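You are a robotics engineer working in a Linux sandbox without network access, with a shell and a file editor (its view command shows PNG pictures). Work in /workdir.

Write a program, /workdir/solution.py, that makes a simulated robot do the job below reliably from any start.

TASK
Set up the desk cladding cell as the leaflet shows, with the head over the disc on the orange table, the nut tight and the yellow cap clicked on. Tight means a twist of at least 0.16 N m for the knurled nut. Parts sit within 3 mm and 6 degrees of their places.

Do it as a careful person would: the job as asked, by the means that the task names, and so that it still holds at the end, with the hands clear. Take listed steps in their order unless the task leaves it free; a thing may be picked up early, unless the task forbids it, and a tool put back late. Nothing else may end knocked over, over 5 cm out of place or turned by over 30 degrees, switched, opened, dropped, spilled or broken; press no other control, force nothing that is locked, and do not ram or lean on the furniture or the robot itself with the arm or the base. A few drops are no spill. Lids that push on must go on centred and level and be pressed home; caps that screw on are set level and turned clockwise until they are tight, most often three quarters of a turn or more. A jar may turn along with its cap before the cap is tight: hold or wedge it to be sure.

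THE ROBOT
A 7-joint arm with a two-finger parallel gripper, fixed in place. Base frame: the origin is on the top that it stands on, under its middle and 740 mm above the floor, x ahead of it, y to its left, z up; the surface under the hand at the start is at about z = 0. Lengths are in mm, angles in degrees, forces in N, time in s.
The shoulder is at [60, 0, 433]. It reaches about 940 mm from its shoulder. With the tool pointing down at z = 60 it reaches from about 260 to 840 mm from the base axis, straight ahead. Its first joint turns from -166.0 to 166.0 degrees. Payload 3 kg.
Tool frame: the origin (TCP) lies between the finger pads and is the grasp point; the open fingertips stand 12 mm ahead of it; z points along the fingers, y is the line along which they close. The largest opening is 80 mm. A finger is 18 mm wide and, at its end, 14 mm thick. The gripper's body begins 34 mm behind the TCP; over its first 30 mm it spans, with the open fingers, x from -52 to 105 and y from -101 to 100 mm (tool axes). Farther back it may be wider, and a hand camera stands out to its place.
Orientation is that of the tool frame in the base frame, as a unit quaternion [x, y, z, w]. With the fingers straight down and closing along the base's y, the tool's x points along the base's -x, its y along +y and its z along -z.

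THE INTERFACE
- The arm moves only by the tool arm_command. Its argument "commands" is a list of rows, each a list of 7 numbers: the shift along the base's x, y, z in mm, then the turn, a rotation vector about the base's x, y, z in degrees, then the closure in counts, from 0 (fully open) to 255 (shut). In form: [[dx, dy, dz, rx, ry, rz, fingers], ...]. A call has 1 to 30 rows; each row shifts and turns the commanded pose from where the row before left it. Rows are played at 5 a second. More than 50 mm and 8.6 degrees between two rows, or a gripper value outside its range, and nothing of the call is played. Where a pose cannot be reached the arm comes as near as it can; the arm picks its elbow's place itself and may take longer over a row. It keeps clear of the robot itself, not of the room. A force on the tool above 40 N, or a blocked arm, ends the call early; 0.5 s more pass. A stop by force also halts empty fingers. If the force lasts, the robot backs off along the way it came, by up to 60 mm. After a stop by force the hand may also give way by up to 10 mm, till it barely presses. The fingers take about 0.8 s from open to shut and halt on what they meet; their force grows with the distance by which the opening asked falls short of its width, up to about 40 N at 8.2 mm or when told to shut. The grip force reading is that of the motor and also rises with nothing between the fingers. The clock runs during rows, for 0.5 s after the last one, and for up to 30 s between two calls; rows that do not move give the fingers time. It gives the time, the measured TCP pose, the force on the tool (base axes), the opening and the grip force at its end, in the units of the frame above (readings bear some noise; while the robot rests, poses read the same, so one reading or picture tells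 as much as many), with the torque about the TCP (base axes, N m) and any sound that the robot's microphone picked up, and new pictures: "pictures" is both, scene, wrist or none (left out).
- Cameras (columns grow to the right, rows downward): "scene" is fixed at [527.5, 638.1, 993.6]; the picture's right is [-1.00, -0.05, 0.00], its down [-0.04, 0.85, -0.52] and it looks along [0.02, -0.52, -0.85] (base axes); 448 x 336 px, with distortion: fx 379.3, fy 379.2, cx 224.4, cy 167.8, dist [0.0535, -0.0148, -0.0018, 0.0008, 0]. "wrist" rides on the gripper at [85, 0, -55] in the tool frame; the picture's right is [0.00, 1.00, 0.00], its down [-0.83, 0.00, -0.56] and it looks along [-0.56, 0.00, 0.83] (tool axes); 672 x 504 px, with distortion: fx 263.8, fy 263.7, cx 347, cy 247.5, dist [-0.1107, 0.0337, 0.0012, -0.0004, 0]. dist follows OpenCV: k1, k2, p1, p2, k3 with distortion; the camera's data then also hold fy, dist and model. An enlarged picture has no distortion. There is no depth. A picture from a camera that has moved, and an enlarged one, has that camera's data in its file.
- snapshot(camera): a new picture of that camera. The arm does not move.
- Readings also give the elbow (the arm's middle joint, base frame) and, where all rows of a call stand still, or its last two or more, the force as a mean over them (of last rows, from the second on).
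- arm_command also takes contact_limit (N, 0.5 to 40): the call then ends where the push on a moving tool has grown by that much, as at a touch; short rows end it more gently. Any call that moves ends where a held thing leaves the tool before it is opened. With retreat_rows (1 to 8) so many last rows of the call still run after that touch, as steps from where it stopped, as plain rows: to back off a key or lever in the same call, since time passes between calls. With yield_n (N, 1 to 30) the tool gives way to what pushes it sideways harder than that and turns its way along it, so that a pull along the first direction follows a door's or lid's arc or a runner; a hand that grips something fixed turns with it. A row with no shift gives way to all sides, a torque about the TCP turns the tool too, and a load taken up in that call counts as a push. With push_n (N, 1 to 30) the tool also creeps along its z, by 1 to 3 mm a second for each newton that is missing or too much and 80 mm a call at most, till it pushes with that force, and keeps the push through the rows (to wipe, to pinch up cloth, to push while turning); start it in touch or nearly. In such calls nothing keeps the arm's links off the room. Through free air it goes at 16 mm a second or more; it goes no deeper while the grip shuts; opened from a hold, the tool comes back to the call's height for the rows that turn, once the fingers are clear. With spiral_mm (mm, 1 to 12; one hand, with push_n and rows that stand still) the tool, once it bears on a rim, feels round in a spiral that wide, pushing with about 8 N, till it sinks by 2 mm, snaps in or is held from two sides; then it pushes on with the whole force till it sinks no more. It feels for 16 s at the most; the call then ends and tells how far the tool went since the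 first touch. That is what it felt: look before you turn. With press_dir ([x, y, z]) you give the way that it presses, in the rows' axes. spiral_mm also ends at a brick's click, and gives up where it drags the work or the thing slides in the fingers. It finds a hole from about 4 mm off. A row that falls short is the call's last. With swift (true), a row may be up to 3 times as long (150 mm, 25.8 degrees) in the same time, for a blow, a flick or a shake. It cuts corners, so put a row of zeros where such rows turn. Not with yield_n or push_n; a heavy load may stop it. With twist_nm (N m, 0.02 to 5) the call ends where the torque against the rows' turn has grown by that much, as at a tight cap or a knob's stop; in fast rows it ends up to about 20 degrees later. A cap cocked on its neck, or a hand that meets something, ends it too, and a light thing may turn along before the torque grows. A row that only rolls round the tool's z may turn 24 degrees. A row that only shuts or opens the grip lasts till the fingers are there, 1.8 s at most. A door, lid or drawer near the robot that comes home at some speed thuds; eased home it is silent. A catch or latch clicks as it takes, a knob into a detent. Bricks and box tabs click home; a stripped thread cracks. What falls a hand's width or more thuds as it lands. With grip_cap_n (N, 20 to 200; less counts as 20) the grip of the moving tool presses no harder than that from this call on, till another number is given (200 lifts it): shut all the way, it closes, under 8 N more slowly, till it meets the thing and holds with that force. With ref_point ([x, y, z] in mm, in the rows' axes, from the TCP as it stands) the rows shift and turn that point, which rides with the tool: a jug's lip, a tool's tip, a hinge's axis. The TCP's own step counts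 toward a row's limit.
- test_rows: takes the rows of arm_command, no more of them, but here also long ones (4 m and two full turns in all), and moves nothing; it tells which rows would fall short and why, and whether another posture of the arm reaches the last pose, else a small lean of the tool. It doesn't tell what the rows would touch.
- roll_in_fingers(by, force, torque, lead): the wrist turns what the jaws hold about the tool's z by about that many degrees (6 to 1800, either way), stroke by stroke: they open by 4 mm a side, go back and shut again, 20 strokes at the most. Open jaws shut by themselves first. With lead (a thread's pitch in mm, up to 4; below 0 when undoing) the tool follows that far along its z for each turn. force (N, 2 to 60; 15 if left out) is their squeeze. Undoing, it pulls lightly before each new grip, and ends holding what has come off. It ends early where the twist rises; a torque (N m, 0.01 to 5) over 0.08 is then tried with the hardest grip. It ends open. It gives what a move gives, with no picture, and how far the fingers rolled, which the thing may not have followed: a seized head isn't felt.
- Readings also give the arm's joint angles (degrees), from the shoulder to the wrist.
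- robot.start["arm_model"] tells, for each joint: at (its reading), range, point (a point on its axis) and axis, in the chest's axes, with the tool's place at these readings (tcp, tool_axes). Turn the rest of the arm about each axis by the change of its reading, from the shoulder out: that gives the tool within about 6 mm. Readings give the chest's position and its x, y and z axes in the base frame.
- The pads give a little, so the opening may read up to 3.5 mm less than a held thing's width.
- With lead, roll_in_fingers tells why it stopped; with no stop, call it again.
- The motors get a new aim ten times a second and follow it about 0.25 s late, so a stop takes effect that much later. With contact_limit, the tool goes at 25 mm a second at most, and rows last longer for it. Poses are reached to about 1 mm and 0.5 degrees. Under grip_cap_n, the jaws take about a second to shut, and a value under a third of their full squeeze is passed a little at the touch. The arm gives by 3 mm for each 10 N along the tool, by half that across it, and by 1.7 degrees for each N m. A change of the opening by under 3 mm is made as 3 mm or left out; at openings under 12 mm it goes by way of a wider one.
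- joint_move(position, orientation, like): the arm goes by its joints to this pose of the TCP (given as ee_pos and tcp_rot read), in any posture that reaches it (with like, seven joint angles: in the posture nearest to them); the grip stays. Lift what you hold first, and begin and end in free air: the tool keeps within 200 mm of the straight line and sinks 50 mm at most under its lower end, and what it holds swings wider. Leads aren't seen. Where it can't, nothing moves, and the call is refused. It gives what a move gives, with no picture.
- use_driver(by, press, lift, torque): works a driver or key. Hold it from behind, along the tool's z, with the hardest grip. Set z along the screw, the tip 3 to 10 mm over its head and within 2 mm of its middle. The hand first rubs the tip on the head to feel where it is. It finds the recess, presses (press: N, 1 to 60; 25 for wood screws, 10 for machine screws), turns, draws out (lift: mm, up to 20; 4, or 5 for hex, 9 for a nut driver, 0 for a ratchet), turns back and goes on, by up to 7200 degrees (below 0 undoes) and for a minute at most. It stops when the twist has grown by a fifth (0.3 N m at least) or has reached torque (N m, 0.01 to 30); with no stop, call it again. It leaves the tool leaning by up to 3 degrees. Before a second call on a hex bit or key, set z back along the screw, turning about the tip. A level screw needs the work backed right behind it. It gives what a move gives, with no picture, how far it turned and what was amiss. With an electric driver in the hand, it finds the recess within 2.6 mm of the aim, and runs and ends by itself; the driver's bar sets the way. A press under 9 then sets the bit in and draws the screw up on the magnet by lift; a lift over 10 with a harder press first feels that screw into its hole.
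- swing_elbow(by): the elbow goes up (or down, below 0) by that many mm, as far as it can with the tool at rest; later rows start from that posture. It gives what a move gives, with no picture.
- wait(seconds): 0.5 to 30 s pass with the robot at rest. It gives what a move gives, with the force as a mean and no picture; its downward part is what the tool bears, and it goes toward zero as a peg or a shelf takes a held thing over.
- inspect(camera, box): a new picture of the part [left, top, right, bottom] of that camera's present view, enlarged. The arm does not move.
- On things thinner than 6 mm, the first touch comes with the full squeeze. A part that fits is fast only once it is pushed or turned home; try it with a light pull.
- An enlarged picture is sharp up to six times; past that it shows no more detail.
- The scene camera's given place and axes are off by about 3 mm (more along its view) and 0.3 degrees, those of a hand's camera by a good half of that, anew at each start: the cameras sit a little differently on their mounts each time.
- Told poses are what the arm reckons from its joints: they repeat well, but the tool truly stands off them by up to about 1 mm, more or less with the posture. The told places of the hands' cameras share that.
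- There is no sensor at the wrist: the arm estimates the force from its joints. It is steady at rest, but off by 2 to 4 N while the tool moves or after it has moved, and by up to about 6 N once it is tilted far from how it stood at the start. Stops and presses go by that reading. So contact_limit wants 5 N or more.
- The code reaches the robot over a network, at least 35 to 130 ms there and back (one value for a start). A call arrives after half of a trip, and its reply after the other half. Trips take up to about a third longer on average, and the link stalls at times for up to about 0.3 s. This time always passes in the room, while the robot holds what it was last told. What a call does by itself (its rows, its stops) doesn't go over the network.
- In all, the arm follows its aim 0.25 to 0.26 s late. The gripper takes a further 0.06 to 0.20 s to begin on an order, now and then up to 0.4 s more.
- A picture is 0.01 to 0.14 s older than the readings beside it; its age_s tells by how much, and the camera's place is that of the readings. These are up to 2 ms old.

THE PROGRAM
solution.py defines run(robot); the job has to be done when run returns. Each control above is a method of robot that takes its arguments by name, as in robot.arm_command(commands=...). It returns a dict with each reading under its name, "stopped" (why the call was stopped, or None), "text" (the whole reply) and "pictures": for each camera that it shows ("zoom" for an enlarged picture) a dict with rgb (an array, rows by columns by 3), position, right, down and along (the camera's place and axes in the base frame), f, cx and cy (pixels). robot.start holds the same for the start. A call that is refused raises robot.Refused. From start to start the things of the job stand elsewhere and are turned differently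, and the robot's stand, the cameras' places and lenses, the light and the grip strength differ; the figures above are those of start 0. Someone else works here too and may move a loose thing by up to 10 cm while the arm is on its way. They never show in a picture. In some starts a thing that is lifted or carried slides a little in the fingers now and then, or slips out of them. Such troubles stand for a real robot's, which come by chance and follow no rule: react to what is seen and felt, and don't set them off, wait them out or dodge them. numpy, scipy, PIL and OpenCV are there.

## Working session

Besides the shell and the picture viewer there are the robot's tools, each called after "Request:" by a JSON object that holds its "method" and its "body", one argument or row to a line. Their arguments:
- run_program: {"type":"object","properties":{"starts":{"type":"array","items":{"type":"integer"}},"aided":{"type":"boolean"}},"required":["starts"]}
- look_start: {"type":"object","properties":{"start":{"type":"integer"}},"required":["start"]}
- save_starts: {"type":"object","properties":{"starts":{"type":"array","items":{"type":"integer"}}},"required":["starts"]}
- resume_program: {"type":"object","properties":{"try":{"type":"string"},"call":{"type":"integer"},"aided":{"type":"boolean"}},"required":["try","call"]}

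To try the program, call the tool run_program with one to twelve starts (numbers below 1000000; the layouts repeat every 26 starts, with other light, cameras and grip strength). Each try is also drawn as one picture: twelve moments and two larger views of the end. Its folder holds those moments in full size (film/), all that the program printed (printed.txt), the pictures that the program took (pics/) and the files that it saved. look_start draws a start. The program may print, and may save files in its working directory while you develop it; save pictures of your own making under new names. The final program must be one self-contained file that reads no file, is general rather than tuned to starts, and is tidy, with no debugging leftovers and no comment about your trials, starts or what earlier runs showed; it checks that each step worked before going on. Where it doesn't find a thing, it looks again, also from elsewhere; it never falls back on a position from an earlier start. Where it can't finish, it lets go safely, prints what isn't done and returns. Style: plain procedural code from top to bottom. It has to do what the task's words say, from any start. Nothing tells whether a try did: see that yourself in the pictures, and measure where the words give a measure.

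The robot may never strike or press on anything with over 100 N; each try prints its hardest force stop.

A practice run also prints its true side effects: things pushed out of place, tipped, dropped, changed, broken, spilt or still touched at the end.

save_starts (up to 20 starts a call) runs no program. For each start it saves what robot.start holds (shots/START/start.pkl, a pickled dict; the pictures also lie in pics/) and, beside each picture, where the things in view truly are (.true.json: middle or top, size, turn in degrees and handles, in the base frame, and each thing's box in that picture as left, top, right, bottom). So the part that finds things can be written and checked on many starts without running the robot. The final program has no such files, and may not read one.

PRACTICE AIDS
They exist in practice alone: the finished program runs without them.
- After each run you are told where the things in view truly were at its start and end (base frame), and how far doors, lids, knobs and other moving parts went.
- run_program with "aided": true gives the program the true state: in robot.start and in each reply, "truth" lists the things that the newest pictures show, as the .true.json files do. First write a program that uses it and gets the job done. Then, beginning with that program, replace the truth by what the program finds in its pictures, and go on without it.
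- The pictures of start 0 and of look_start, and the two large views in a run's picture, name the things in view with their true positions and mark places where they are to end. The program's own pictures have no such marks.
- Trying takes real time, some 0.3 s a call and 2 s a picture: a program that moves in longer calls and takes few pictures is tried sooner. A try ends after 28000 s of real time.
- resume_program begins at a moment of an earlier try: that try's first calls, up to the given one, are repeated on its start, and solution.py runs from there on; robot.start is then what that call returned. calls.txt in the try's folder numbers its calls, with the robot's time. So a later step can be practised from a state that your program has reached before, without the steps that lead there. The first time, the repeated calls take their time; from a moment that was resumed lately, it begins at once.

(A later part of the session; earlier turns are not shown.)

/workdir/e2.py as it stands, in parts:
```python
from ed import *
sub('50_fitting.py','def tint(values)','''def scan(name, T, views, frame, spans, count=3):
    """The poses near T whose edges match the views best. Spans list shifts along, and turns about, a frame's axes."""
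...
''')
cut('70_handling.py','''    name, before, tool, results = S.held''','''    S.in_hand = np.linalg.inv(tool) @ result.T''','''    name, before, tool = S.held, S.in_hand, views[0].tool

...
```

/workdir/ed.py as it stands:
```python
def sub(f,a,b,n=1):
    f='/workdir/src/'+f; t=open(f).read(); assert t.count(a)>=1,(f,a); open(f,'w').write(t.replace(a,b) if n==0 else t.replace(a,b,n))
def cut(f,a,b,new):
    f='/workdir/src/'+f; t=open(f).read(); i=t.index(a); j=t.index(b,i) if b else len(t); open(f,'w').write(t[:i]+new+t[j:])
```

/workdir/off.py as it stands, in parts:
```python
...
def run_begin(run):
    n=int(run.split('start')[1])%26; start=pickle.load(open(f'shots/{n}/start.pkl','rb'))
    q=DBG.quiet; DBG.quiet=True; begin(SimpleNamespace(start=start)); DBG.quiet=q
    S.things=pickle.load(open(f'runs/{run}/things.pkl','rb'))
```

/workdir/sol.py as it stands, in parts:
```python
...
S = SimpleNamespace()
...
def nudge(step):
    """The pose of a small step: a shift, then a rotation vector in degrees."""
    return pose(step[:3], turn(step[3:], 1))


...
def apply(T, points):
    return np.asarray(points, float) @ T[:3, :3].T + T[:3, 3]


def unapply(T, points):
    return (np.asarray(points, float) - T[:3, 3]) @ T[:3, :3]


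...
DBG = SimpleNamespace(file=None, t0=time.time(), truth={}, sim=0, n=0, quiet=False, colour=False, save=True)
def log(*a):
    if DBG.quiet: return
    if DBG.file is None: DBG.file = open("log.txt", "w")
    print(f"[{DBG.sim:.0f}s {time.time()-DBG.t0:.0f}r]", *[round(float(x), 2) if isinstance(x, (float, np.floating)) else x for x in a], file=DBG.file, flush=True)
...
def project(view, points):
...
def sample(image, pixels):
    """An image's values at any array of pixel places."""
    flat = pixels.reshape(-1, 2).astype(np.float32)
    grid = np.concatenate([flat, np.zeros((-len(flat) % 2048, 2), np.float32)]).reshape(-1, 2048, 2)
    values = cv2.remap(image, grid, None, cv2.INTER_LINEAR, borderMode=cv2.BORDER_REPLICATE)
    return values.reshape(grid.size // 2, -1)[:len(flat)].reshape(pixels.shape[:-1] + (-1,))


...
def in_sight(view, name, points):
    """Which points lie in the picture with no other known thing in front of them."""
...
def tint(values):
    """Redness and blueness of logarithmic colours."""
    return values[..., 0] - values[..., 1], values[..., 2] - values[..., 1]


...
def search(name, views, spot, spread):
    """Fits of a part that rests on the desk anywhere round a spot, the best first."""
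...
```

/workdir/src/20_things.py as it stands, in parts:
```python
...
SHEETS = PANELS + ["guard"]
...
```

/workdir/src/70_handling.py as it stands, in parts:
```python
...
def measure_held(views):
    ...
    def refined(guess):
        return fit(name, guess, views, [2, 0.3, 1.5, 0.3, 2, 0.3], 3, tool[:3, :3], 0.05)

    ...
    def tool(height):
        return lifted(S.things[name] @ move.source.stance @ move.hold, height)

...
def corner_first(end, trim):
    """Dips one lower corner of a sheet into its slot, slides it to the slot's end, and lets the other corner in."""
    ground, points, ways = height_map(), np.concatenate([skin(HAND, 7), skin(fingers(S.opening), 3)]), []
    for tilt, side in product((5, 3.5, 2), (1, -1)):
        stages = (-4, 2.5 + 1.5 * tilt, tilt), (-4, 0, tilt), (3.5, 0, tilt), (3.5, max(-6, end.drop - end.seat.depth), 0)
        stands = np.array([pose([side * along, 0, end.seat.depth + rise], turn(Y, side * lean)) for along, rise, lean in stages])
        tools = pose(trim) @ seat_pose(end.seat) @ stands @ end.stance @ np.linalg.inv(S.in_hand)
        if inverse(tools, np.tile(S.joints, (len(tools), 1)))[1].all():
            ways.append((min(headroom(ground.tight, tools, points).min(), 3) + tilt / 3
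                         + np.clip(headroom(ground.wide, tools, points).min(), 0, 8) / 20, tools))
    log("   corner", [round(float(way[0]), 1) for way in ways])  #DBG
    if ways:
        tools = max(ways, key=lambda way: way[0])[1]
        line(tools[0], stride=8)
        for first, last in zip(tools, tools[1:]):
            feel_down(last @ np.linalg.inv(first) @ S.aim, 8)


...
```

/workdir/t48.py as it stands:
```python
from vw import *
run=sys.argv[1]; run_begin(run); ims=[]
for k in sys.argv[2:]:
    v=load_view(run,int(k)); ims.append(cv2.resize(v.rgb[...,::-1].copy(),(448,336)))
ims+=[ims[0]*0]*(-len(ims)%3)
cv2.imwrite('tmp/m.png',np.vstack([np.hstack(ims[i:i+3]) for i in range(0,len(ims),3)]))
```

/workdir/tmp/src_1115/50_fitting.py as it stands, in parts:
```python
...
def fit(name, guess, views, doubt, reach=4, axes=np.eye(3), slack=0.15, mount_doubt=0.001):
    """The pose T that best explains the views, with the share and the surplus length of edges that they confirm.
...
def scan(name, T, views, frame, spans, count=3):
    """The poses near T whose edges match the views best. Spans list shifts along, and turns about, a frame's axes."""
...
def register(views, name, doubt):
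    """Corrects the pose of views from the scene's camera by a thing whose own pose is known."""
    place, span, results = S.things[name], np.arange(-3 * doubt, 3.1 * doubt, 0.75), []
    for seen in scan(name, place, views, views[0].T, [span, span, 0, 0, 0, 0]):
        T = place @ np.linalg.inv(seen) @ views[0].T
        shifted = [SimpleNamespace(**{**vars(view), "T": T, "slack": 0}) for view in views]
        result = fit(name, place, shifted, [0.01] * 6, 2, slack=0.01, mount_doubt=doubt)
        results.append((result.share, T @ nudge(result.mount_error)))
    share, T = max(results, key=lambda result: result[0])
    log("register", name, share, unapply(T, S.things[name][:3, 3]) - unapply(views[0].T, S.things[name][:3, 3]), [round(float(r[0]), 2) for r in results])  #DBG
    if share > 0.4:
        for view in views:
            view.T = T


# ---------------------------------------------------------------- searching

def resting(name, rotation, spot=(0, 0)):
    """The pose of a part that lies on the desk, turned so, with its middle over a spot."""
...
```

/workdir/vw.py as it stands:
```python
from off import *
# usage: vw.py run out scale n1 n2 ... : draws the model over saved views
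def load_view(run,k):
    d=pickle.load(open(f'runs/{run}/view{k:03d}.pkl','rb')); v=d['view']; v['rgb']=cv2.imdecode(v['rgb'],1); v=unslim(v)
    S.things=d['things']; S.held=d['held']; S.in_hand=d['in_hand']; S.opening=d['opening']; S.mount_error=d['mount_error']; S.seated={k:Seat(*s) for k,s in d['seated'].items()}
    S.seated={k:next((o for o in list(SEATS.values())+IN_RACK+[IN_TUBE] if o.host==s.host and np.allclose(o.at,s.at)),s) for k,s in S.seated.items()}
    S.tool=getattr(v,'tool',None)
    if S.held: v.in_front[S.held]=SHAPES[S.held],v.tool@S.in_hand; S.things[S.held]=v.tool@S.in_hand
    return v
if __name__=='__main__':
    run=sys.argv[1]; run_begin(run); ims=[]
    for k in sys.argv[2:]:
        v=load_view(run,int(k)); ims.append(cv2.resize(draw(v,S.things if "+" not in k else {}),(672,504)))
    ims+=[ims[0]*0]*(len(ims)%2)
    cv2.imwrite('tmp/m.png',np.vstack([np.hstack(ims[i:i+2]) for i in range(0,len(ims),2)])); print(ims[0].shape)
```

```bash
cd /workdir
grep -l 'guard slipped\|guard has slid\|guard does not\|guard is n' runs/*/log.txt | tr '\n' ' '; echo; python3 lg.py 029_start46 'guard|TROUBLE|travel|climb' -v 430:900 | cut -c1-170 | head -40; ls runs/029_start46/film | head -20
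```

```text
runs/017_start0/log.txt runs/019_start5/log.txt runs/021_start9/log.txt runs/022_start1/log.txt runs/022_start14/log.txt runs/022_start17/log.txt runs/022_start4/log.txt runs/022_start6/log.txt runs/026_start20/log.txt runs/026_start21/log.txt runs/026_start22/log.txt runs/029_start46/log.txt runs/029_start52/log.txt 
== 029_start46
437 travel 0 0 to [615.07 -436.56 157.82] q [-38. 54. 0. 75. 0. 61. 3.]
448 travel 0 0 to [288.2 -237.29 279.12] q [-46. -18. 1. 162. -1. 44. 0.]
476 travel 0 2 to [324.32 -390.03 108.73] q [-57. 29. 1. 133. 3. 28. -173.]
490 travel 2 1 to [289.32 -239.48 242.46] q [-47. -10. -0. 162. 2. 39. -182.]
510 travel 0 2 to [414.96 -189.87 99.51] q [-29. 25. 1. 146. 2. 20. 5.]
524 travel 0 1 to [289.59 -237.34 271.3] q [-46. -16. -0. 161. -1. 44. 1.]
545 travel 1 0 to [481.73 -143.22 84.29] q [-18. 31. -0. 143. -0. 7. 3.]
555 travel 0 1 to [288.82 -237.11 290.48] q [-46. -25. 0. 168. -2. 36. -73.]
579 travel 0 0 to [22.06 -325.6 199.86] q [-97. -5. -0. 169. -0. 16. -7.]
589 travel 1 6 to [355.05 -310.41 197.31] q [-47. 8. 0. 151. 0. 21. 43.]
621 travel 0 0 to [485.62 -277.95 321.29] q [-31. 14. -1. 114. -5. 75. 64.]
634 travel 0 0 to [-34.34 -285. 185.97] q [-108. -3. -0. 167. -7. 25. -11.]
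645 travel 0 3 to [238.88 -357.98 184.22] q [-78. 8. 16. 157. 30. 13. 89.]
675 travel 0 0 to [329.31 -305.74 334.55] q [-43. -12. -1. 147. -16. 53. 58.]
677 plan guard to rack final cost 1.38 0.7 0.68 grip [0. 0. 34.] leans [20 20] askew [0 0] drop 0.0
688 travel 0 0 to [78.25 -275.64 112.75] q [-87. 15. 1. 162. 3. 23. 1.]
691 part guard share 0.62 0.82 moved [0.24 -0. -0.] [0. 0.6 -0.]
693 part guard share 0.56 0.8 moved [0.06 -0. -0.] [0. 0.05 -0.02]
697 grip guard 4 3.8 [3.3 -1.2 -0.4]
698 truth gold spatter guard [79.0 -274.0 68.0] yaw -90.0 tilt 1
698 travel 0 1 to [22.25 -275.66 108.91] q [-96. 16. -1. 161. -6. 22. -2.]
700 truth gold spatter guard [0.0 -279.0 18.0] yaw -90.0 tilt 112
700 TROUBLE the guard slipped in the fingers
701 travel 0 0 to [-43.73 -349.96 307.8] q [-113. -6. 1. 143. 14. 68. -33.]
703 at seat guard rack [0.26 0.26 0.24 0.25] [0.05 0.37 -0.85] [-0.01 -0. 0.07]
703 travel 0 0 to [-99.23 -326.59 312.8] q [-122. -8. 1. 145. 12. 67. -41.]
708 at seat guard rack [0.32 0.33 0.31 0.29] [0.38 1.35 -0.89] [-0.37 0.15 -0.13]
708 travel 0 0 to [-150.7 -302.05 317.52] q [-130. -10. 1. 145. 11. 65. -49.]
712 at seat guard rack [0.3 0.28 0.27 0.27] [-0.21 0. -2.24] [0.1 -0.21 0.42]
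712 travel 0 0 to [249.56 -327.61 404.33] q [-64. -19. 0. 141. 8. 73. 23.]
722 FINAL disc [-1.4 0.4 -0.6] tilt 0; block [-0.4 0.3 -0.6] tilt 0; collar [-1.2 0.4 -0.6] tilt 1; arm [-0.3 0.4 -1.6] tilt 1; nut [-0.2 0.6 -0.1] tilt 0; nozzle [-0.4 -
00_0s.png
01_24s.png
02_61s.png
03_85s.png
04_117s.png
05_148s.png
06_177s.png
07_222s.png
08_385s.png
09_495s.png
10_613s.png
11_722s.png
```

```bash
cd /workdir && python3 lg.py '02[2-9]_start*' 'TROUBLE.*(guard|panel)|truth gold' | awk '/^==/{h=$0;next} /truth/{t2=t1;t1=$0;next} {if(h)print h; h=""; print "   " t2 " | " t1; print}' | cut -c1-200 | head -70
```

```text
== 022_start1
    | 
742 TROUBLE the guard slipped in the fingers
== 022_start14
   910 truth gold spatter guard [213.0 249.0 47.0] yaw -90.0 tilt 1 | 913 truth gold spatter guard [212.0 249.0 34.0] yaw -90.0 tilt 0
568 TROUBLE the panel 1 has slid in the fingers
   690 truth gold spatter guard [281.0 -178.0 143.0] yaw -45.0 tilt 0 | 691 truth gold spatter guard [281.0 -178.0 98.0] yaw -45.0 tilt 0
691 TROUBLE the guard has slid in the fingers
   701 truth gold spatter guard [278.0 -174.0 143.0] yaw -45.0 tilt 0 | 702 truth gold spatter guard [278.0 -175.0 98.0] yaw -45.0 tilt 0
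702 TROUBLE the guard has slid in the fingers
   720 truth gold spatter guard [281.0 -178.0 99.0] yaw -45.0 tilt 0 | 725 truth gold spatter guard [278.0 -174.0 60.0] yaw -45.0 tilt 0
725 TROUBLE the guard has slid in the fingers
   802 truth gold spatter guard [283.0 -179.0 42.0] yaw -45.0 tilt 0 | 804 truth gold spatter guard [282.0 -179.0 32.0] yaw -45.0 tilt 0
863 TROUBLE the panel 3 does not sit right
   802 truth gold spatter guard [283.0 -179.0 42.0] yaw -45.0 tilt 0 | 804 truth gold spatter guard [282.0 -179.0 32.0] yaw -45.0 tilt 0
917 TROUBLE the panel 3 does not sit right
== 022_start17
   776 truth gold spatter guard [361.0 61.0 46.0] yaw -135.0 tilt 1 | 778 truth gold spatter guard [362.0 63.0 34.0] yaw -135.0 tilt 0
696 TROUBLE the guard slipped in the fingers
   735 truth gold spatter guard [327.0 122.0 42.0] yaw 0.0 tilt 0 | 738 truth gold spatter guard [325.0 123.0 32.0] yaw 0.0 tilt 0
817 TROUBLE the guard slipped in the fingers
== 022_start18
   879 truth gold spatter guard [211.0 349.0 34.0] yaw -90.0 tilt 0 | 881 truth gold spatter guard [212.0 351.0 34.0] yaw -90.0 tilt 0
731 TROUBLE the panel 2 does not sit right
== 022_start4
   940 truth gold spatter guard [399.0 -162.0 44.0] yaw 180.0 tilt 1 | 943 truth gold spatter guard [400.0 -162.0 34.0] yaw 180.0 tilt 0
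694 TROUBLE the panel 1 has slid in the fingers
   826 truth gold spatter guard [327.0 123.0 42.0] yaw 0.0 tilt 0 | 829 truth gold spatter guard [326.0 123.0 32.0] yaw 0.0 tilt 0
837 TROUBLE the guard does not sit right
== 022_start6
   761 truth gold spatter guard [353.0 -108.0 42.0] yaw -45.0 tilt 0 | 764 truth gold spatter guard [353.0 -109.0 32.0] yaw -45.0 tilt 0
772 TROUBLE the guard does not sit right
== 026_start20
   1070 truth gold spatter guard [467.0 168.0 45.0] yaw -135.0 tilt 1 | 1073 truth gold spatter guard [467.0 168.0 34.0] yaw -135.0 tilt 0
816 TROUBLE the guard slipped in the fingers
== 026_start21
   1070 truth gold spatter guard [467.0 168.0 45.0] yaw -135.0 tilt 1 | 1073 truth gold spatter guard [467.0 168.0 34.0] yaw -135.0 tilt 0
700 TROUBLE the panel 2 does not sit right
   1070 truth gold spatter guard [467.0 168.0 45.0] yaw -135.0 tilt 1 | 1073 truth gold spatter guard [467.0 168.0 34.0] yaw -135.0 tilt 0
904 TROUBLE the guard has slid in the fingers
   1070 truth gold spatter guard [467.0 168.0 45.0] yaw -135.0 tilt 1 | 1073 truth gold spatter guard [467.0 168.0 34.0] yaw -135.0 tilt 0
984 TROUBLE the guard slipped in the fingers
== 026_start22
   1070 truth gold spatter guard [467.0 168.0 45.0] yaw -135.0 tilt 1 | 1073 truth gold spatter guard [467.0 168.0 34.0] yaw -135.0 tilt 0
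724 TROUBLE the guard does not go in
== 026_start25
   1070 truth gold spatter guard [467.0 168.0 45.0] yaw -135.0 tilt 1 | 1073 truth gold spatter guard [467.0 168.0 34.0] yaw -135.0 tilt 0
698 TROUBLE the panel 2 does not sit right
== 029_start46
   698 truth gold spatter guard [79.0 -274.0 68.0] yaw -90.0 tilt 1 | 700 truth gold spatter guard [0.0 -279.0 18.0] yaw -90.0 tilt 112
700 TROUBLE the guard slipped in the fingers
== 029_start52
   998 truth gold spatter guard [396.0 97.0 45.0] yaw -135.0 tilt 1 | 1000 truth gold spatter guard [397.0 98.0 34.0] yaw -135.0 tilt 0
592 TROUBLE the panel 1 has slid in the fingers
   850 truth gold spatter guard [395.0 95.0 47.0] yaw -135.0 tilt 1 | 852 truth gold spatter guard [396.0 97.0 41.0] yaw -135.0 tilt 5
861 TROUBLE the guard does not sit right
   888 truth gold spatter guard [398.0 98.0 102.0] yaw -140.0 tilt 2 | 889 truth gold spatter guard [398.0 97.0 106.0] yaw -135.0 tilt 0
889 TROUBLE the guard has slid in the fingers
   930 truth gold spatter guard [392.0 92.0 41.0] yaw -135.0 tilt 5 | 931 truth gold spatter guard [391.0 91.0 42.0] yaw -135.0 tilt 5
938 TROUBLE the guard does not sit right
```

```bash
cd /workdir && python3 lg.py 029_start52 '.' -v 800:1010 | grep -v 'view\|travel\|register' | sed 's/ q \[[^]]*\]//' | cut -c1-175 | head -110
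```

```text
== 029_start52
801 . [521.7 19.0 315.2] F [-1.8 -0.1 -0.6] op 15.8 0.1
801 climbing
805 . [437.3 -96.6 219.7] F [-1.3 -0.3 1.5] op 15.8 0.0
806 . [353.9 -183.5 161.4] F [-1.6 0.7 0.4] op 15.8 0.0
808 . [329.7 -158.8 112.4] F [-1.0 -0.3 1.2] op 15.8 0.1
808 part guard share 0.3 0.29 moved [-0.55 -0.55 -0.] [-0.02 0.02 -0.37]
810 . [328.4 -159.1 72.8] F [-0.4 -0.2 1.0] op 15.8 0.0
810 part guard share 0.25 0.3 moved [-0.15 -0.15 -0.] [-0.6 0.61 -0.24]
812 . [328.9 -159.2 42.9] F [0.3 -0.1 2.5] op 15.8 0.0
813 . [330.9 -157.2 43.1] F [3.8 4.4 2.5] op 3.8 33.0
813 grip guard 4 3.8 [3.8 4.4 2.5]
814 . [328.4 -159.4 78.8] F [2.0 -0.1 0.7] op 3.8 32.7
814 truth gold spatter guard [314.0 -145.0 68.0] yaw -46.0 tilt 1
814 climbing
825 . [357.8 -193.3 144.3] F [-0.8 0.5 -1.1] op 3.8 33.4
825 truth gold spatter guard [339.0 -187.0 132.0] yaw -22.0 tilt 5
827 . [425.3 -138.7 210.1] F [-0.7 0.7 -0.3] op 3.8 33.5
827 truth gold spatter guard [408.0 -150.0 200.0] yaw 28.0 tilt 8
829 . [450.8 -71.7 248.8] F [-0.3 0.9 -1.4] op 3.8 32.4
829 truth gold spatter guard [449.0 -94.0 241.0] yaw 82.0 tilt 8
831 . [463.7 14.8 307.6] F [-1.8 0.9 -1.3] op 3.8 32.6
831 truth gold spatter guard [481.0 0.0 302.0] yaw 141.0 tilt 13
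832 . [449.4 112.9 308.6] F [-0.3 -0.3 -0.8] op 3.8 33.1
832 truth gold spatter guard [472.0 116.0 304.0] yaw -168.0 tilt 19
833 . [392.8 88.5 208.0] F [0.2 -1.0 -1.8] op 3.8 32.8
833 truth gold spatter guard [413.0 96.0 198.0] yaw -155.0 tilt 9
834 . [374.6 70.0 149.7] F [-0.2 0.7 0.2] op 3.8 33.2
834 truth gold spatter guard [393.0 80.0 139.0] yaw -149.0 tilt 3
836 . [382.9 83.0 112.5] F [-1.5 1.3 1.7] op 3.8 33.3
836 truth gold spatter guard [398.0 97.0 101.0] yaw -135.0 tilt 0
836 host plate share 0.57 moved [-0.14 0.89 0.23] [-0.09 0.09 0.14]
836 held guard share 0.7 4 moved [0.76 -0.13 0.04] [0.14 1.45 0.16] first 0.7 0.78 TRUE-EST [0.5 -0.7 0.3] tilt 0/1.5
840 . [382.1 82.8 74.4] F [-0.2 1.1 -0.1] op 3.8 33.3
840 truth gold spatter guard [397.0 97.0 63.0] yaw -135.0 tilt 2
840 host plate share 0.64 moved [0.08 0.19 0.03] [-0.08 0.1 -0.07]
840 held guard share 0.75 4 moved [0.29 -0.03 0.25] [-0.03 0.27 -0.07] first 0.75 0.94 TRUE-EST [0.5 -0.5 1.2] tilt 2/0.3
843 . [382.7 83.8 71.1] F [0.6 1.4 0.4] op 3.8 32.5
843 truth gold spatter guard [398.0 98.0 60.0] yaw -135.0 tilt 2
844 . [382.3 83.1 68.0] F [0.5 1.4 0.5] op 3.8 32.7
844 truth gold spatter guard [397.0 97.0 57.0] yaw -135.0 tilt 2
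844 . [382.3 83.1 65.4] F [0.8 1.0 0.5] op 3.8 33.1
844 truth gold spatter guard [397.0 97.0 54.0] yaw -135.0 tilt 2
844 steer [0.21 0.35 0.11] [-0.01 -0.09 0.]
844 corner [-94.3 4.7 -81.8 4.2 -69.2 -23.7]
846 . [383.0 84.8 71.5] F [-0.4 0.4 -0.2] op 3.8 32.6
846 truth gold spatter guard [399.0 100.0 62.0] yaw -135.0 tilt 4
847 . [383.4 84.5 61.8] F [-1.1 -0.1 1.0] op 3.8 33.5
847 truth gold spatter guard [399.0 99.0 52.0] yaw -135.0 tilt 4
849 . [379.8 80.9 62.4] F [4.6 4.9 1.5] op 3.8 33.3
849 truth gold spatter guard [395.0 96.0 53.0] yaw -135.0 tilt 4
850 . [380.4 80.9 57.9] F [-0.4 -0.8 -1.2] op 3.8 33.3
850 truth gold spatter guard [395.0 95.0 47.0] yaw -135.0 tilt 1
852 . [381.7 82.9 53.6] F [-0.6 -0.1 0.0] op 3.8 32.7 stopped in row 6: TOUCH
852 truth gold spatter guard [396.0 97.0 41.0] yaw -135.0 tilt 5
852 short [-1.03 -0.73 6.44] [-0.6 -0.1 0.]
852 short [-1.03 -0.73 6.44] [-0.6 -0.1 0.]
852 short [-1.03 -0.73 6.44] [-0.6 -0.1 0.]
853 . [381.0 82.1 53.5] F [-0.2 0.0 0.3] op 3.8 32.8
854 . [381.0 81.7 52.7] F [-0.2 -0.1 1.4] op 15.8 0.0
856 . [380.9 82.0 113.6] F [0.1 2.0 0.4] op 15.8 0.1
856 climbing
858 . [371.8 79.3 147.0] F [1.0 -0.4 0.5] op 15.8 0.1
860 . [401.9 103.6 230.7] F [-1.5 2.0 0.7] op 15.8 0.1
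861 . [449.5 42.4 339.4] F [-0.1 0.3 0.2] op 15.8 0.0
861 host plate share 0.61 moved [-0.06 -1.04 -0.55] [0.03 0.14 0.05]
861 at seat guard plate [0.69 0.69 0.7 0.69] [-2.98 -0.54 0.7] [0.18 4.76 0.11]
861 seated guard 3.11 4.76 TRUE-EST [-0.2 0.3 6.5] tilt 5/4.8
861 TROUBLE the guard does not sit right
864 . [449.4 42.4 339.3] F [0.2 0.3 0.3] op 15.8 0.0
864 plan guard to plate final cost 4.76 1.87 1.68 grip [30. 0. 34.] leans [5 0] askew [0 0] drop 0.0
874 . [449.4 42.4 339.3] F [0.2 0.4 0.3] op 15.8 0.0
876 . [374.7 74.0 207.9] F [0.7 0.5 1.1] op 15.8 0.1
877 . [375.0 73.7 163.3] F [0.2 0.2 0.8] op 15.8 0.0
878 . [374.7 74.0 118.0] F [0.0 -0.4 1.8] op 15.8 0.0
878 part guard share 0.59 0.73 moved [-1.12 1.12 0.01] [0.54 0.55 -0.11]
881 . [373.9 74.7 78.4] F [-0.8 -0.6 0.3] op 15.8 0.0
881 part guard share 0.6 0.63 moved [-0.05 0.05 0.] [0.41 0.42 -0.02]
883 . [373.8 74.8 48.4] F [-1.4 0.8 1.5] op 15.8 0.0
884 . [374.1 74.7 48.4] F [-1.0 0.6 1.8] op 3.8 33.2
884 grip guard 4 3.8 [-1. 0.6 1.8]
885 . [373.6 74.6 88.6] F [0.0 -0.2 -0.7] op 3.8 32.8
885 truth gold spatter guard [395.0 96.0 81.0] yaw -135.0 tilt 5
885 climbing
888 . [374.0 78.8 106.9] F [0.0 -0.1 0.8] op 3.8 33.1
888 truth gold spatter guard [398.0 98.0 102.0] yaw -140.0 tilt 2
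889 . [375.9 75.5 111.1] F [-1.3 0.2 -0.3] op 3.8 33.4
889 truth gold spatter guard [398.0 97.0 106.0] yaw -135.0 tilt 0
889 host plate share 0.51 moved [-0.09 0.72 0.] [0.1 -0.19 0.21]
889 held guard share 0.71 4 moved [8.15 -0.06 -7.36] [0.1 3.36 0.17] first 0.61 0.61 TRUE-EST [-4.8 -5.7 -1.] tilt 0/3.3
889 TROUBLE the guard has slid in the fingers
894 . [375.4 76.1 191.0] F [-0.5 0.1 -2.2] op 3.8 33.0
894 truth gold spatter guard [397.0 97.0 186.0] yaw -135.0 tilt 0
894 held guard share 0.74 4 moved [-1.16 0.07 -0.08] [-0.19 0.01 -0.13] first 0.74 0.73 TRUE-EST [-4.5 -5.4 -0.9] tilt 0/3.3
894 plan guard to plate final cost 5.48 0.0 4.28 grip [36.94 0.02 29.19] leans [8 3] askew [2 0] drop 0.0
894 climbing
894 climbing
909 . [371.3 73.6 189.4] F [-0.4 -0.1 -0.8] op 3.8 33.1
909 truth gold spatter guard [393.0 92.0 179.0] yaw -141.0 tilt 15
911 . [364.2 76.5 142.6] F [-0.9 -0.6 -0.8] op 3.8 32.7
911 truth gold spatter guard [388.0 93.0 133.0] yaw -145.0 tilt 12
913 . [371.3 71.6 106.4] F [1.1 -0.2 0.0] op 3.8 33.0
913 truth gold spatter guard [393.0 93.0 100.0] yaw -135.0 tilt 3
913 host plate share 0.58 moved [0.37 0.26 0.49] [-0.02 0.21 -0.34]
913 held guard share 0.71 4 moved [-1.31 -0.09 -0.05] [0.19 0.83 0.06] first 0.71 0.8 TRUE-EST [-3.2 -3.8 -0.4] tilt 3/0.9
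918 . [372.3 73.0 68.5] F [-0.6 1.0 -0.5] op 3.8 32.8
918 truth gold spatter guard [394.0 94.0 61.0] yaw -135.0 tilt 5
918 host plate share 0.59 moved [0.07 0.22 0.19] [-0.03 0.25 -0.07]
918 held guard share 0.76 4 moved [0.75 -0.02 0.55] [0.01 -1.34 0.01] first 0.76 0.93 TRUE-EST [-3.6 -4.7 -0.2] tilt 5/1.6
921 . [371.5 72.3 65.8] F [-0.8 1.4 -0.5] op 3.8 32.8
```

```bash
cd /workdir && python3 lg.py 029_start52 'view|register' -v 834:895 | tr '\n' ';' | cut -c1-900; K=$(python3 lg.py 029_start52 'view' -v 836:836 | awk 'NR>1{print $3}' | tr '\n' ' '); L=$(python3 lg.py 029_start52 'view' -v 889:889 | awk 'NR>1{print $3}' | tr '\n' ' '); echo $K $L; python3 vw.py 029_start52 $K $L
```

```text
== 029_start52;836 view 129;836 view 130;836 register plate 0.46 [-0.53 0.03 0.58] [0.46 0.46 0.38];840 view 131;840 view 132;840 register plate 0.45 [-0.64 -0.14 0.32] [0.45 0.45 0.38];861 view 133;861 view 134;861 register plate 0.44 [0.06 0.04 0.22] [0.44 0.41 0.35];878 view 135;881 view 136;889 view 137;889 view 138;889 register plate 0.45 [-0.04 -2.94 -0.2] [0.44 0.45 0.37];894 view 139;894 view 140;
129 130 137 138
(504, 672, 3)
```

View /workdir/tmp/m.png

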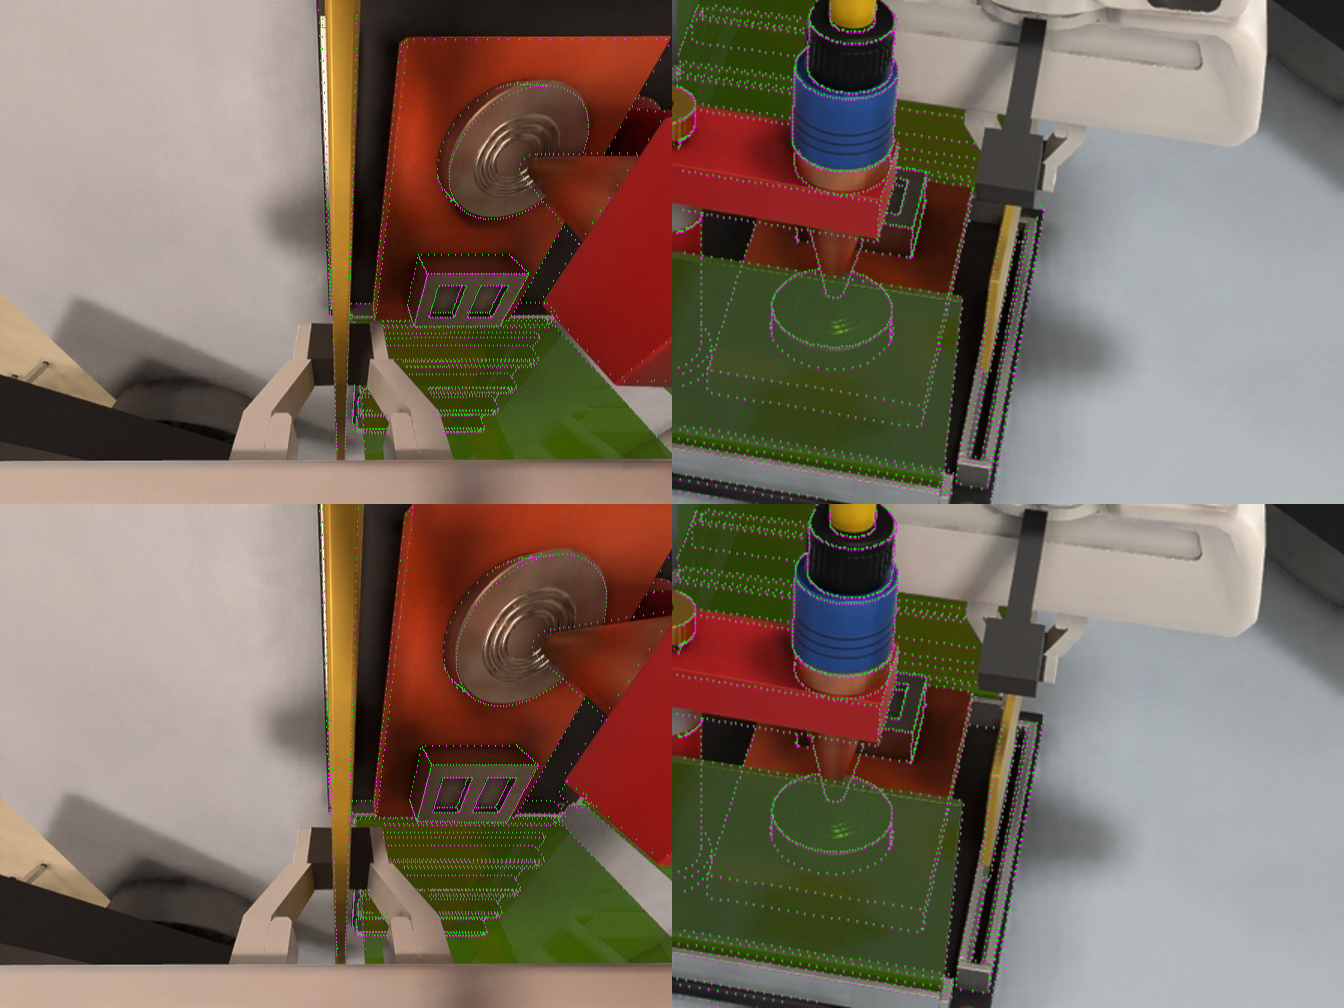

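```bash
cd /workdir && cat > tmp/e1.py <<'E'
from ed import *
sub('50_fitting.py','''    share, T = max(results, key=lambda result: result[0])
''','''    share, T = max(results, key=lambda result: result[0] - 0.015 / doubt * np.linalg.norm((result[1] - views[0].T)[:3, 3]))
''') if 0 else 0
E
python3 lg.py '02[269]_start*' 'register' | awk '/register/' | python3 -c "
import sys,re,numpy as np
R=[]
for l in sys.stdin:
    m=re.match(r'(\d+) register (\w+) ([\d.]+) \[(.*?)\] \[(.*?)\]',l)
    if m and int(m[1])>60: R.append((m[2],float(m[3]),np.array(m[4].split(),float),np.array(m[5].split(),float)))
for h in set(r[0] for r in R):
    d=np.array([np.linalg.norm(r[2][:2]) for r in R if r[0]==h and r[1]>.4]); print(h,len(d),np.percentile(d,[50,90,97,100]).round(1))
for r in R:
    if np.linalg.norm(r[2][:2])>2.3 and r[1]>.4 and r[0] in('plate','rack'): print(r)
"; python3 lg.py 029_start46 view -v 700:720 | tr '\n' ' '
```

```text
plate 266 [0.5 0.9 1.4 3.9]
holder 12 [0.5 0.8 0.8 0.9]
rack 75 [1.  3.6 4.3 5.6]
body 42 [0.9 1.4 1.8 1.9]
nozzle 37 [1.2 2.  2.6 5.6]
arm 42 [1.3 1.9 2.1 2.2]
cell 228 [0.4 0.8 1.  2.3]
lens 42 [0.7 1.2 1.8 2.1]
('plate', 0.48, array([ 2.28, -1.25,  0.28]), array([0.43, 0.48, 0.44]))
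('rack', 0.51, array([ 4.75,  1.2 , -0.33]), array([0.46, 0.51, 0.51]))
('rack', 0.52, array([ 4.2 ,  1.26, -0.45]), array([0.47, 0.52, 0.5 ]))
('rack', 0.5, array([-2.66, -1.05,  0.28]), array([0.38, 0.42, 0.5 ]))
('rack', 0.52, array([ 3.7 ,  0.94, -0.52]), array([0.48, 0.44, 0.52]))
('rack', 0.47, array([-0.72,  3.84, -0.2 ]), array([0.46, 0.43, 0.47]))
('plate', 0.48, array([-2.42,  3.09, -0.78]), array([0.48, 0.44, 0.34]))
('rack', 0.46, array([3.01, 2.2 , 1.07]), array([0.45, 0.46, 0.43]))
('plate', 0.48, array([ 2.64, -1.01,  0.63]), array([0.45, 0.48, 0.39]))
('plate', 0.68, array([-2.99,  1.9 , -0.02]), array([0.64, 0.65, 0.68]))
('rack', 0.46, array([ 2.5 , -0.92,  0.46]), array([0.46, 0.44, 0.39]))
('rack', 0.44, array([ 2.58, -0.83, -0.34]), array([0.44, 0.39, 0.33]))
('rack', 0.43, array([ 3.43,  1.33, -0.49]), array([0.34, 0.43, 0.41]))
('rack', 0.52, array([-2.53,  0.17, -0.23]), array([0.52, 0.51, 0.52]))
('rack', 0.52, array([3.2 , 1.29, 1.82]), array([0.51, 0.52, 0.49]))
('rack', 0.44, array([2.47, 1.38, 1.82]), array([0.43, 0.44, 0.43]))
('rack', 0.51, array([-0.69,  3.58, -1.1 ]), array([0.45, 0.4 , 0.51]))
('rack', 0.46, array([5.06, 2.39, 1.86]), array([0.45, 0.46, 0.43]))
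('plate', 0.45, array([-0.04, -2.94, -0.2 ]), array([0.44, 0.45, 0.37]))
('plate', 0.47, array([ 0.04, -2.62,  0.21]), array([0.47, 0.47, 0.38]))
('plate', 0.41, array([ 2.07, -1.58,  1.66]), array([0.38, 0.41, 0.37]))
== 029_start46 703 view 107 703 view 108 708 view 109 708 view 110 712 view 111 712 view 112 
```

```bash
cd /workdir && python3 lg.py '02[269]_start*' 'register' 0:60 | awk '/register/{print $4,$5,$6,$7}' | sort | head -4; cat > tmp/e1.py <<'E'
from ed import *
cut('50_fitting.py','''    for seen in scan(name, place, views, views[0].T''','''

# ---------------------------------------------------------------- searching''','''    for seen in [place] + scan(name, place, views, views[0].T, [span, span, 0, 0, 0, 0]):
        T = place @ np.linalg.inv(seen) @ views[0].T
        shifted = [SimpleNamespace(**{**vars(view), "T": T, "slack": 0}) for view in views]
        result = fit(name, place, shifted, [0.01] * 6, 2, slack=0.01, mount_doubt=doubt)
        T = T @ nudge(result.mount_error)
        shift = np.linalg.norm((unapply(T, place[:3, 3]) - unapply(views[0].T, place[:3, 3]))[:2])
        results.append((result.share - 0.03 * shift / doubt, T))
    merit, T = max(results, key=lambda result: result[0])
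    log("register", name, merit, unapply(T, S.things[name][:3, 3]) - unapply(views[0].T, S.things[name][:3, 3]), [round(float(r[0]), 2) for r in results])  #DBG
    if merit > 0.38:
        for view in views:
            view.T = T
''')
sub('70_handling.py','''        return fit(name, guess, views, [2, 0.3, 1.5, 0.3, 2, 0.3], 3, tool[:3, :3], 0.05)''','''        return fit(name, guess, views, [2, 0.3, 1.5, 0.3, 0.8 if name in SHEETS else 2, 0.3], 3, tool[:3, :3], 0.05)''')
sub('70_handling.py','(3.5, max(-6, end.drop - end.seat.depth), 0)','(3.5, max(-10, end.drop - end.seat.depth), tilt / 4)')
E
PYTHONPATH=. python3 tmp/e1.py && python3 build.py && grep -n -B2 -A16 '^def register' src/50_fitting.py | tail -8; python3 t48.py 029_start46 107 108 109 110 111 112
```

```text
0.61 [-0. 0. 0.06]
0.61 [1. 1.77 4.69]
0.63 [-3.26 -4.28 3.49]
0.64 [0.01 -0.03 0.1]
153-        results.append((result.share - 0.03 * shift / doubt, T))
154-    merit, T = max(results, key=lambda result: result[0])
155-    log("register", name, merit, unapply(T, S.things[name][:3, 3]) - unapply(views[0].T, S.things[name][:3, 3]), [round(float(r[0]), 2) for r in results])  #DBG
156-    if merit > 0.38:
157-        for view in views:
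158-            view.T = T
159-
160-
```

View /workdir/tmp/m.png

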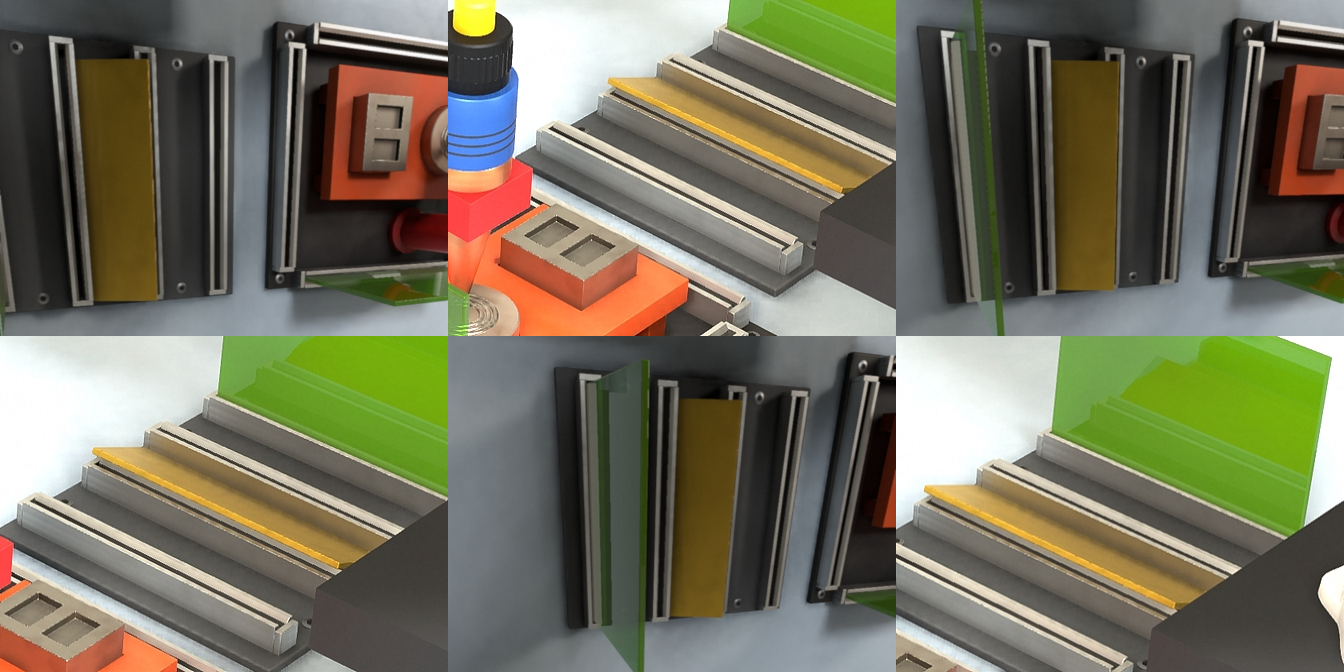

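```bash
cd /workdir && cat > t51.py <<'E'
from vw import *
import re
DBG.quiet=True
rows=[]
for run in sorted(glob.glob('runs/02[269]_start*')):
    run=run[5:]; 
    try: run_begin(run)
    except Exception as e: continue
    L=open(f'runs/{run}/log.txt').read().split('\n'); ks=[]; last=0
    for l in L:
        m=re.search(r'view (\d+)$',l)
        if m: last=int(m[1])
        if 'at seat guard' in l: ks.append(last-1)
    out=[]
    for k in ks[:1]+ks[-1:]:
        v=load_view(run,k)
        if 'guard' not in S.things: continue
        P=apply(S.things['guard'],[(x,0,z) for x in range(-70,71,10) for z in (30,38,45)]); P=P[in_sight(v,'guard',P)]
        if len(P)<5: continue
        c=np.median(np.log(sample(v.soft,project(v,P))/v.level),0); out.append(np.round([*tint(c),c.mean()],2).tolist())
    v=load_view(run,8); r,b=tint(np.log(v.soft)); 
    print(run,out,'bg',np.median(r).round(2),np.median(b).round(2))
E
python3 t51.py
```

```text
022_start1 [[0.38999998569488525, -0.7200000286102295, -1.2300000190734863]] bg -0.04 0.04
022_start14 [[0.07999999821186066, -0.550000011920929, -0.49000000953674316], [0.33000001311302185, -0.7699999809265137, -1.4600000381469727]] bg -0.11 0.04
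022_start15 [[0.12999999523162842, -0.7699999809265137, -0.5899999737739563], [0.3499999940395355, -0.800000011920929, -1.2599999904632568]] bg -0.09 0.01
022_start16 [[0.17000000178813934, -0.7699999809265137, -0.6600000262260437], [0.3199999928474426, -0.8299999833106995, -1.4299999475479126]] bg -0.07 0.05
022_start17 [[0.33000001311302185, -0.7099999785423279, -1.409999966621399]] bg -0.06 0.05
022_start18 [[0.15000000596046448, -0.6499999761581421, -1.100000023841858], [0.3799999952316284, -0.699999988079071, -1.4500000476837158]] bg -0.05 0.01
022_start4 [[0.15000000596046448, -0.6200000047683716, -1.0099999904632568], [0.3400000035762787, -0.699999988079071, -1.3700000047683716]] bg -0.06 0.06
022_start6 [[0.20000000298023224, -0.699999988079071, -1.0700000524520874], [0.4300000071525574, -0.8100000023841858, -1.3899999856948853]] bg 0.01 -0.0
022_start8 [[0.20000000298023224, -0.7799999713897705, -0.6200000047683716], [0.36000001430511475, -0.6499999761581421, -1.3700000047683716]] bg -0.05 0.06
026_start20 [[0.15000000596046448, -0.7400000095367432, -0.800000011920929]] bg -0.07 0.06
026_start21 [[0.18000000715255737, -0.7200000286102295, -0.8199999928474426]] bg -0.05 0.03
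026_start22 [[0.36000001430511475, -0.800000011920929, -1.440000057220459]] bg -0.06 0.01
026_start23 [[0.1899999976158142, -0.8299999833106995, -0.8700000047683716], [0.4099999964237213, -0.7599999904632568, -1.2999999523162842]] bg -0.02 -0.01
026_start24 [] bg -0.02 -0.01
026_start25 [[0.1599999964237213, -0.7799999713897705, -0.699999988079071], [0.3700000047683716, -0.7400000095367432, -1.409999966621399]] bg -0.06 0.01
029_start30 [] bg -0.03 0.01
029_start31 [[0.25999999046325684, -0.8399999737739563, -0.5400000214576721], [0.4300000071525574, -0.7200000286102295, -1.2899999618530273]] bg -0.01 0.0
029_start34 [] bg -0.1 0.06
029_start46 [] bg -0.04 0.01
029_start47 [[0.20999999344348907, -0.7900000214576721, -0.550000011920929], [0.38999998569488525, -0.8299999833106995, -1.440000057220459]] bg -0.02 -0.01
029_start50 [[0.20000000298023224, -0.6800000071525574, -1.100000023841858], [0.4099999964237213, -0.800000011920929, -1.440000057220459]] bg -0.01 0.0
029_start52 [[0.3199999928474426, -0.9100000262260437, -0.47999998927116394], [0.44999998807907104, -0.8199999928474426, -1.4199999570846558]] bg 0.06 -0.05
029_start54 [[0.1599999964237213, -0.7300000190734863, -0.8399999737739563], [0.1599999964237213, -0.7099999785423279, -0.3400000035762787]] bg -0.05 0.05
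029_start61 [[0.23999999463558197, -0.8500000238418579, -0.44999998807907104], [0.3799999952316284, -0.8100000023841858, -1.3600000143051147]] bg -0.02 -0.04
```

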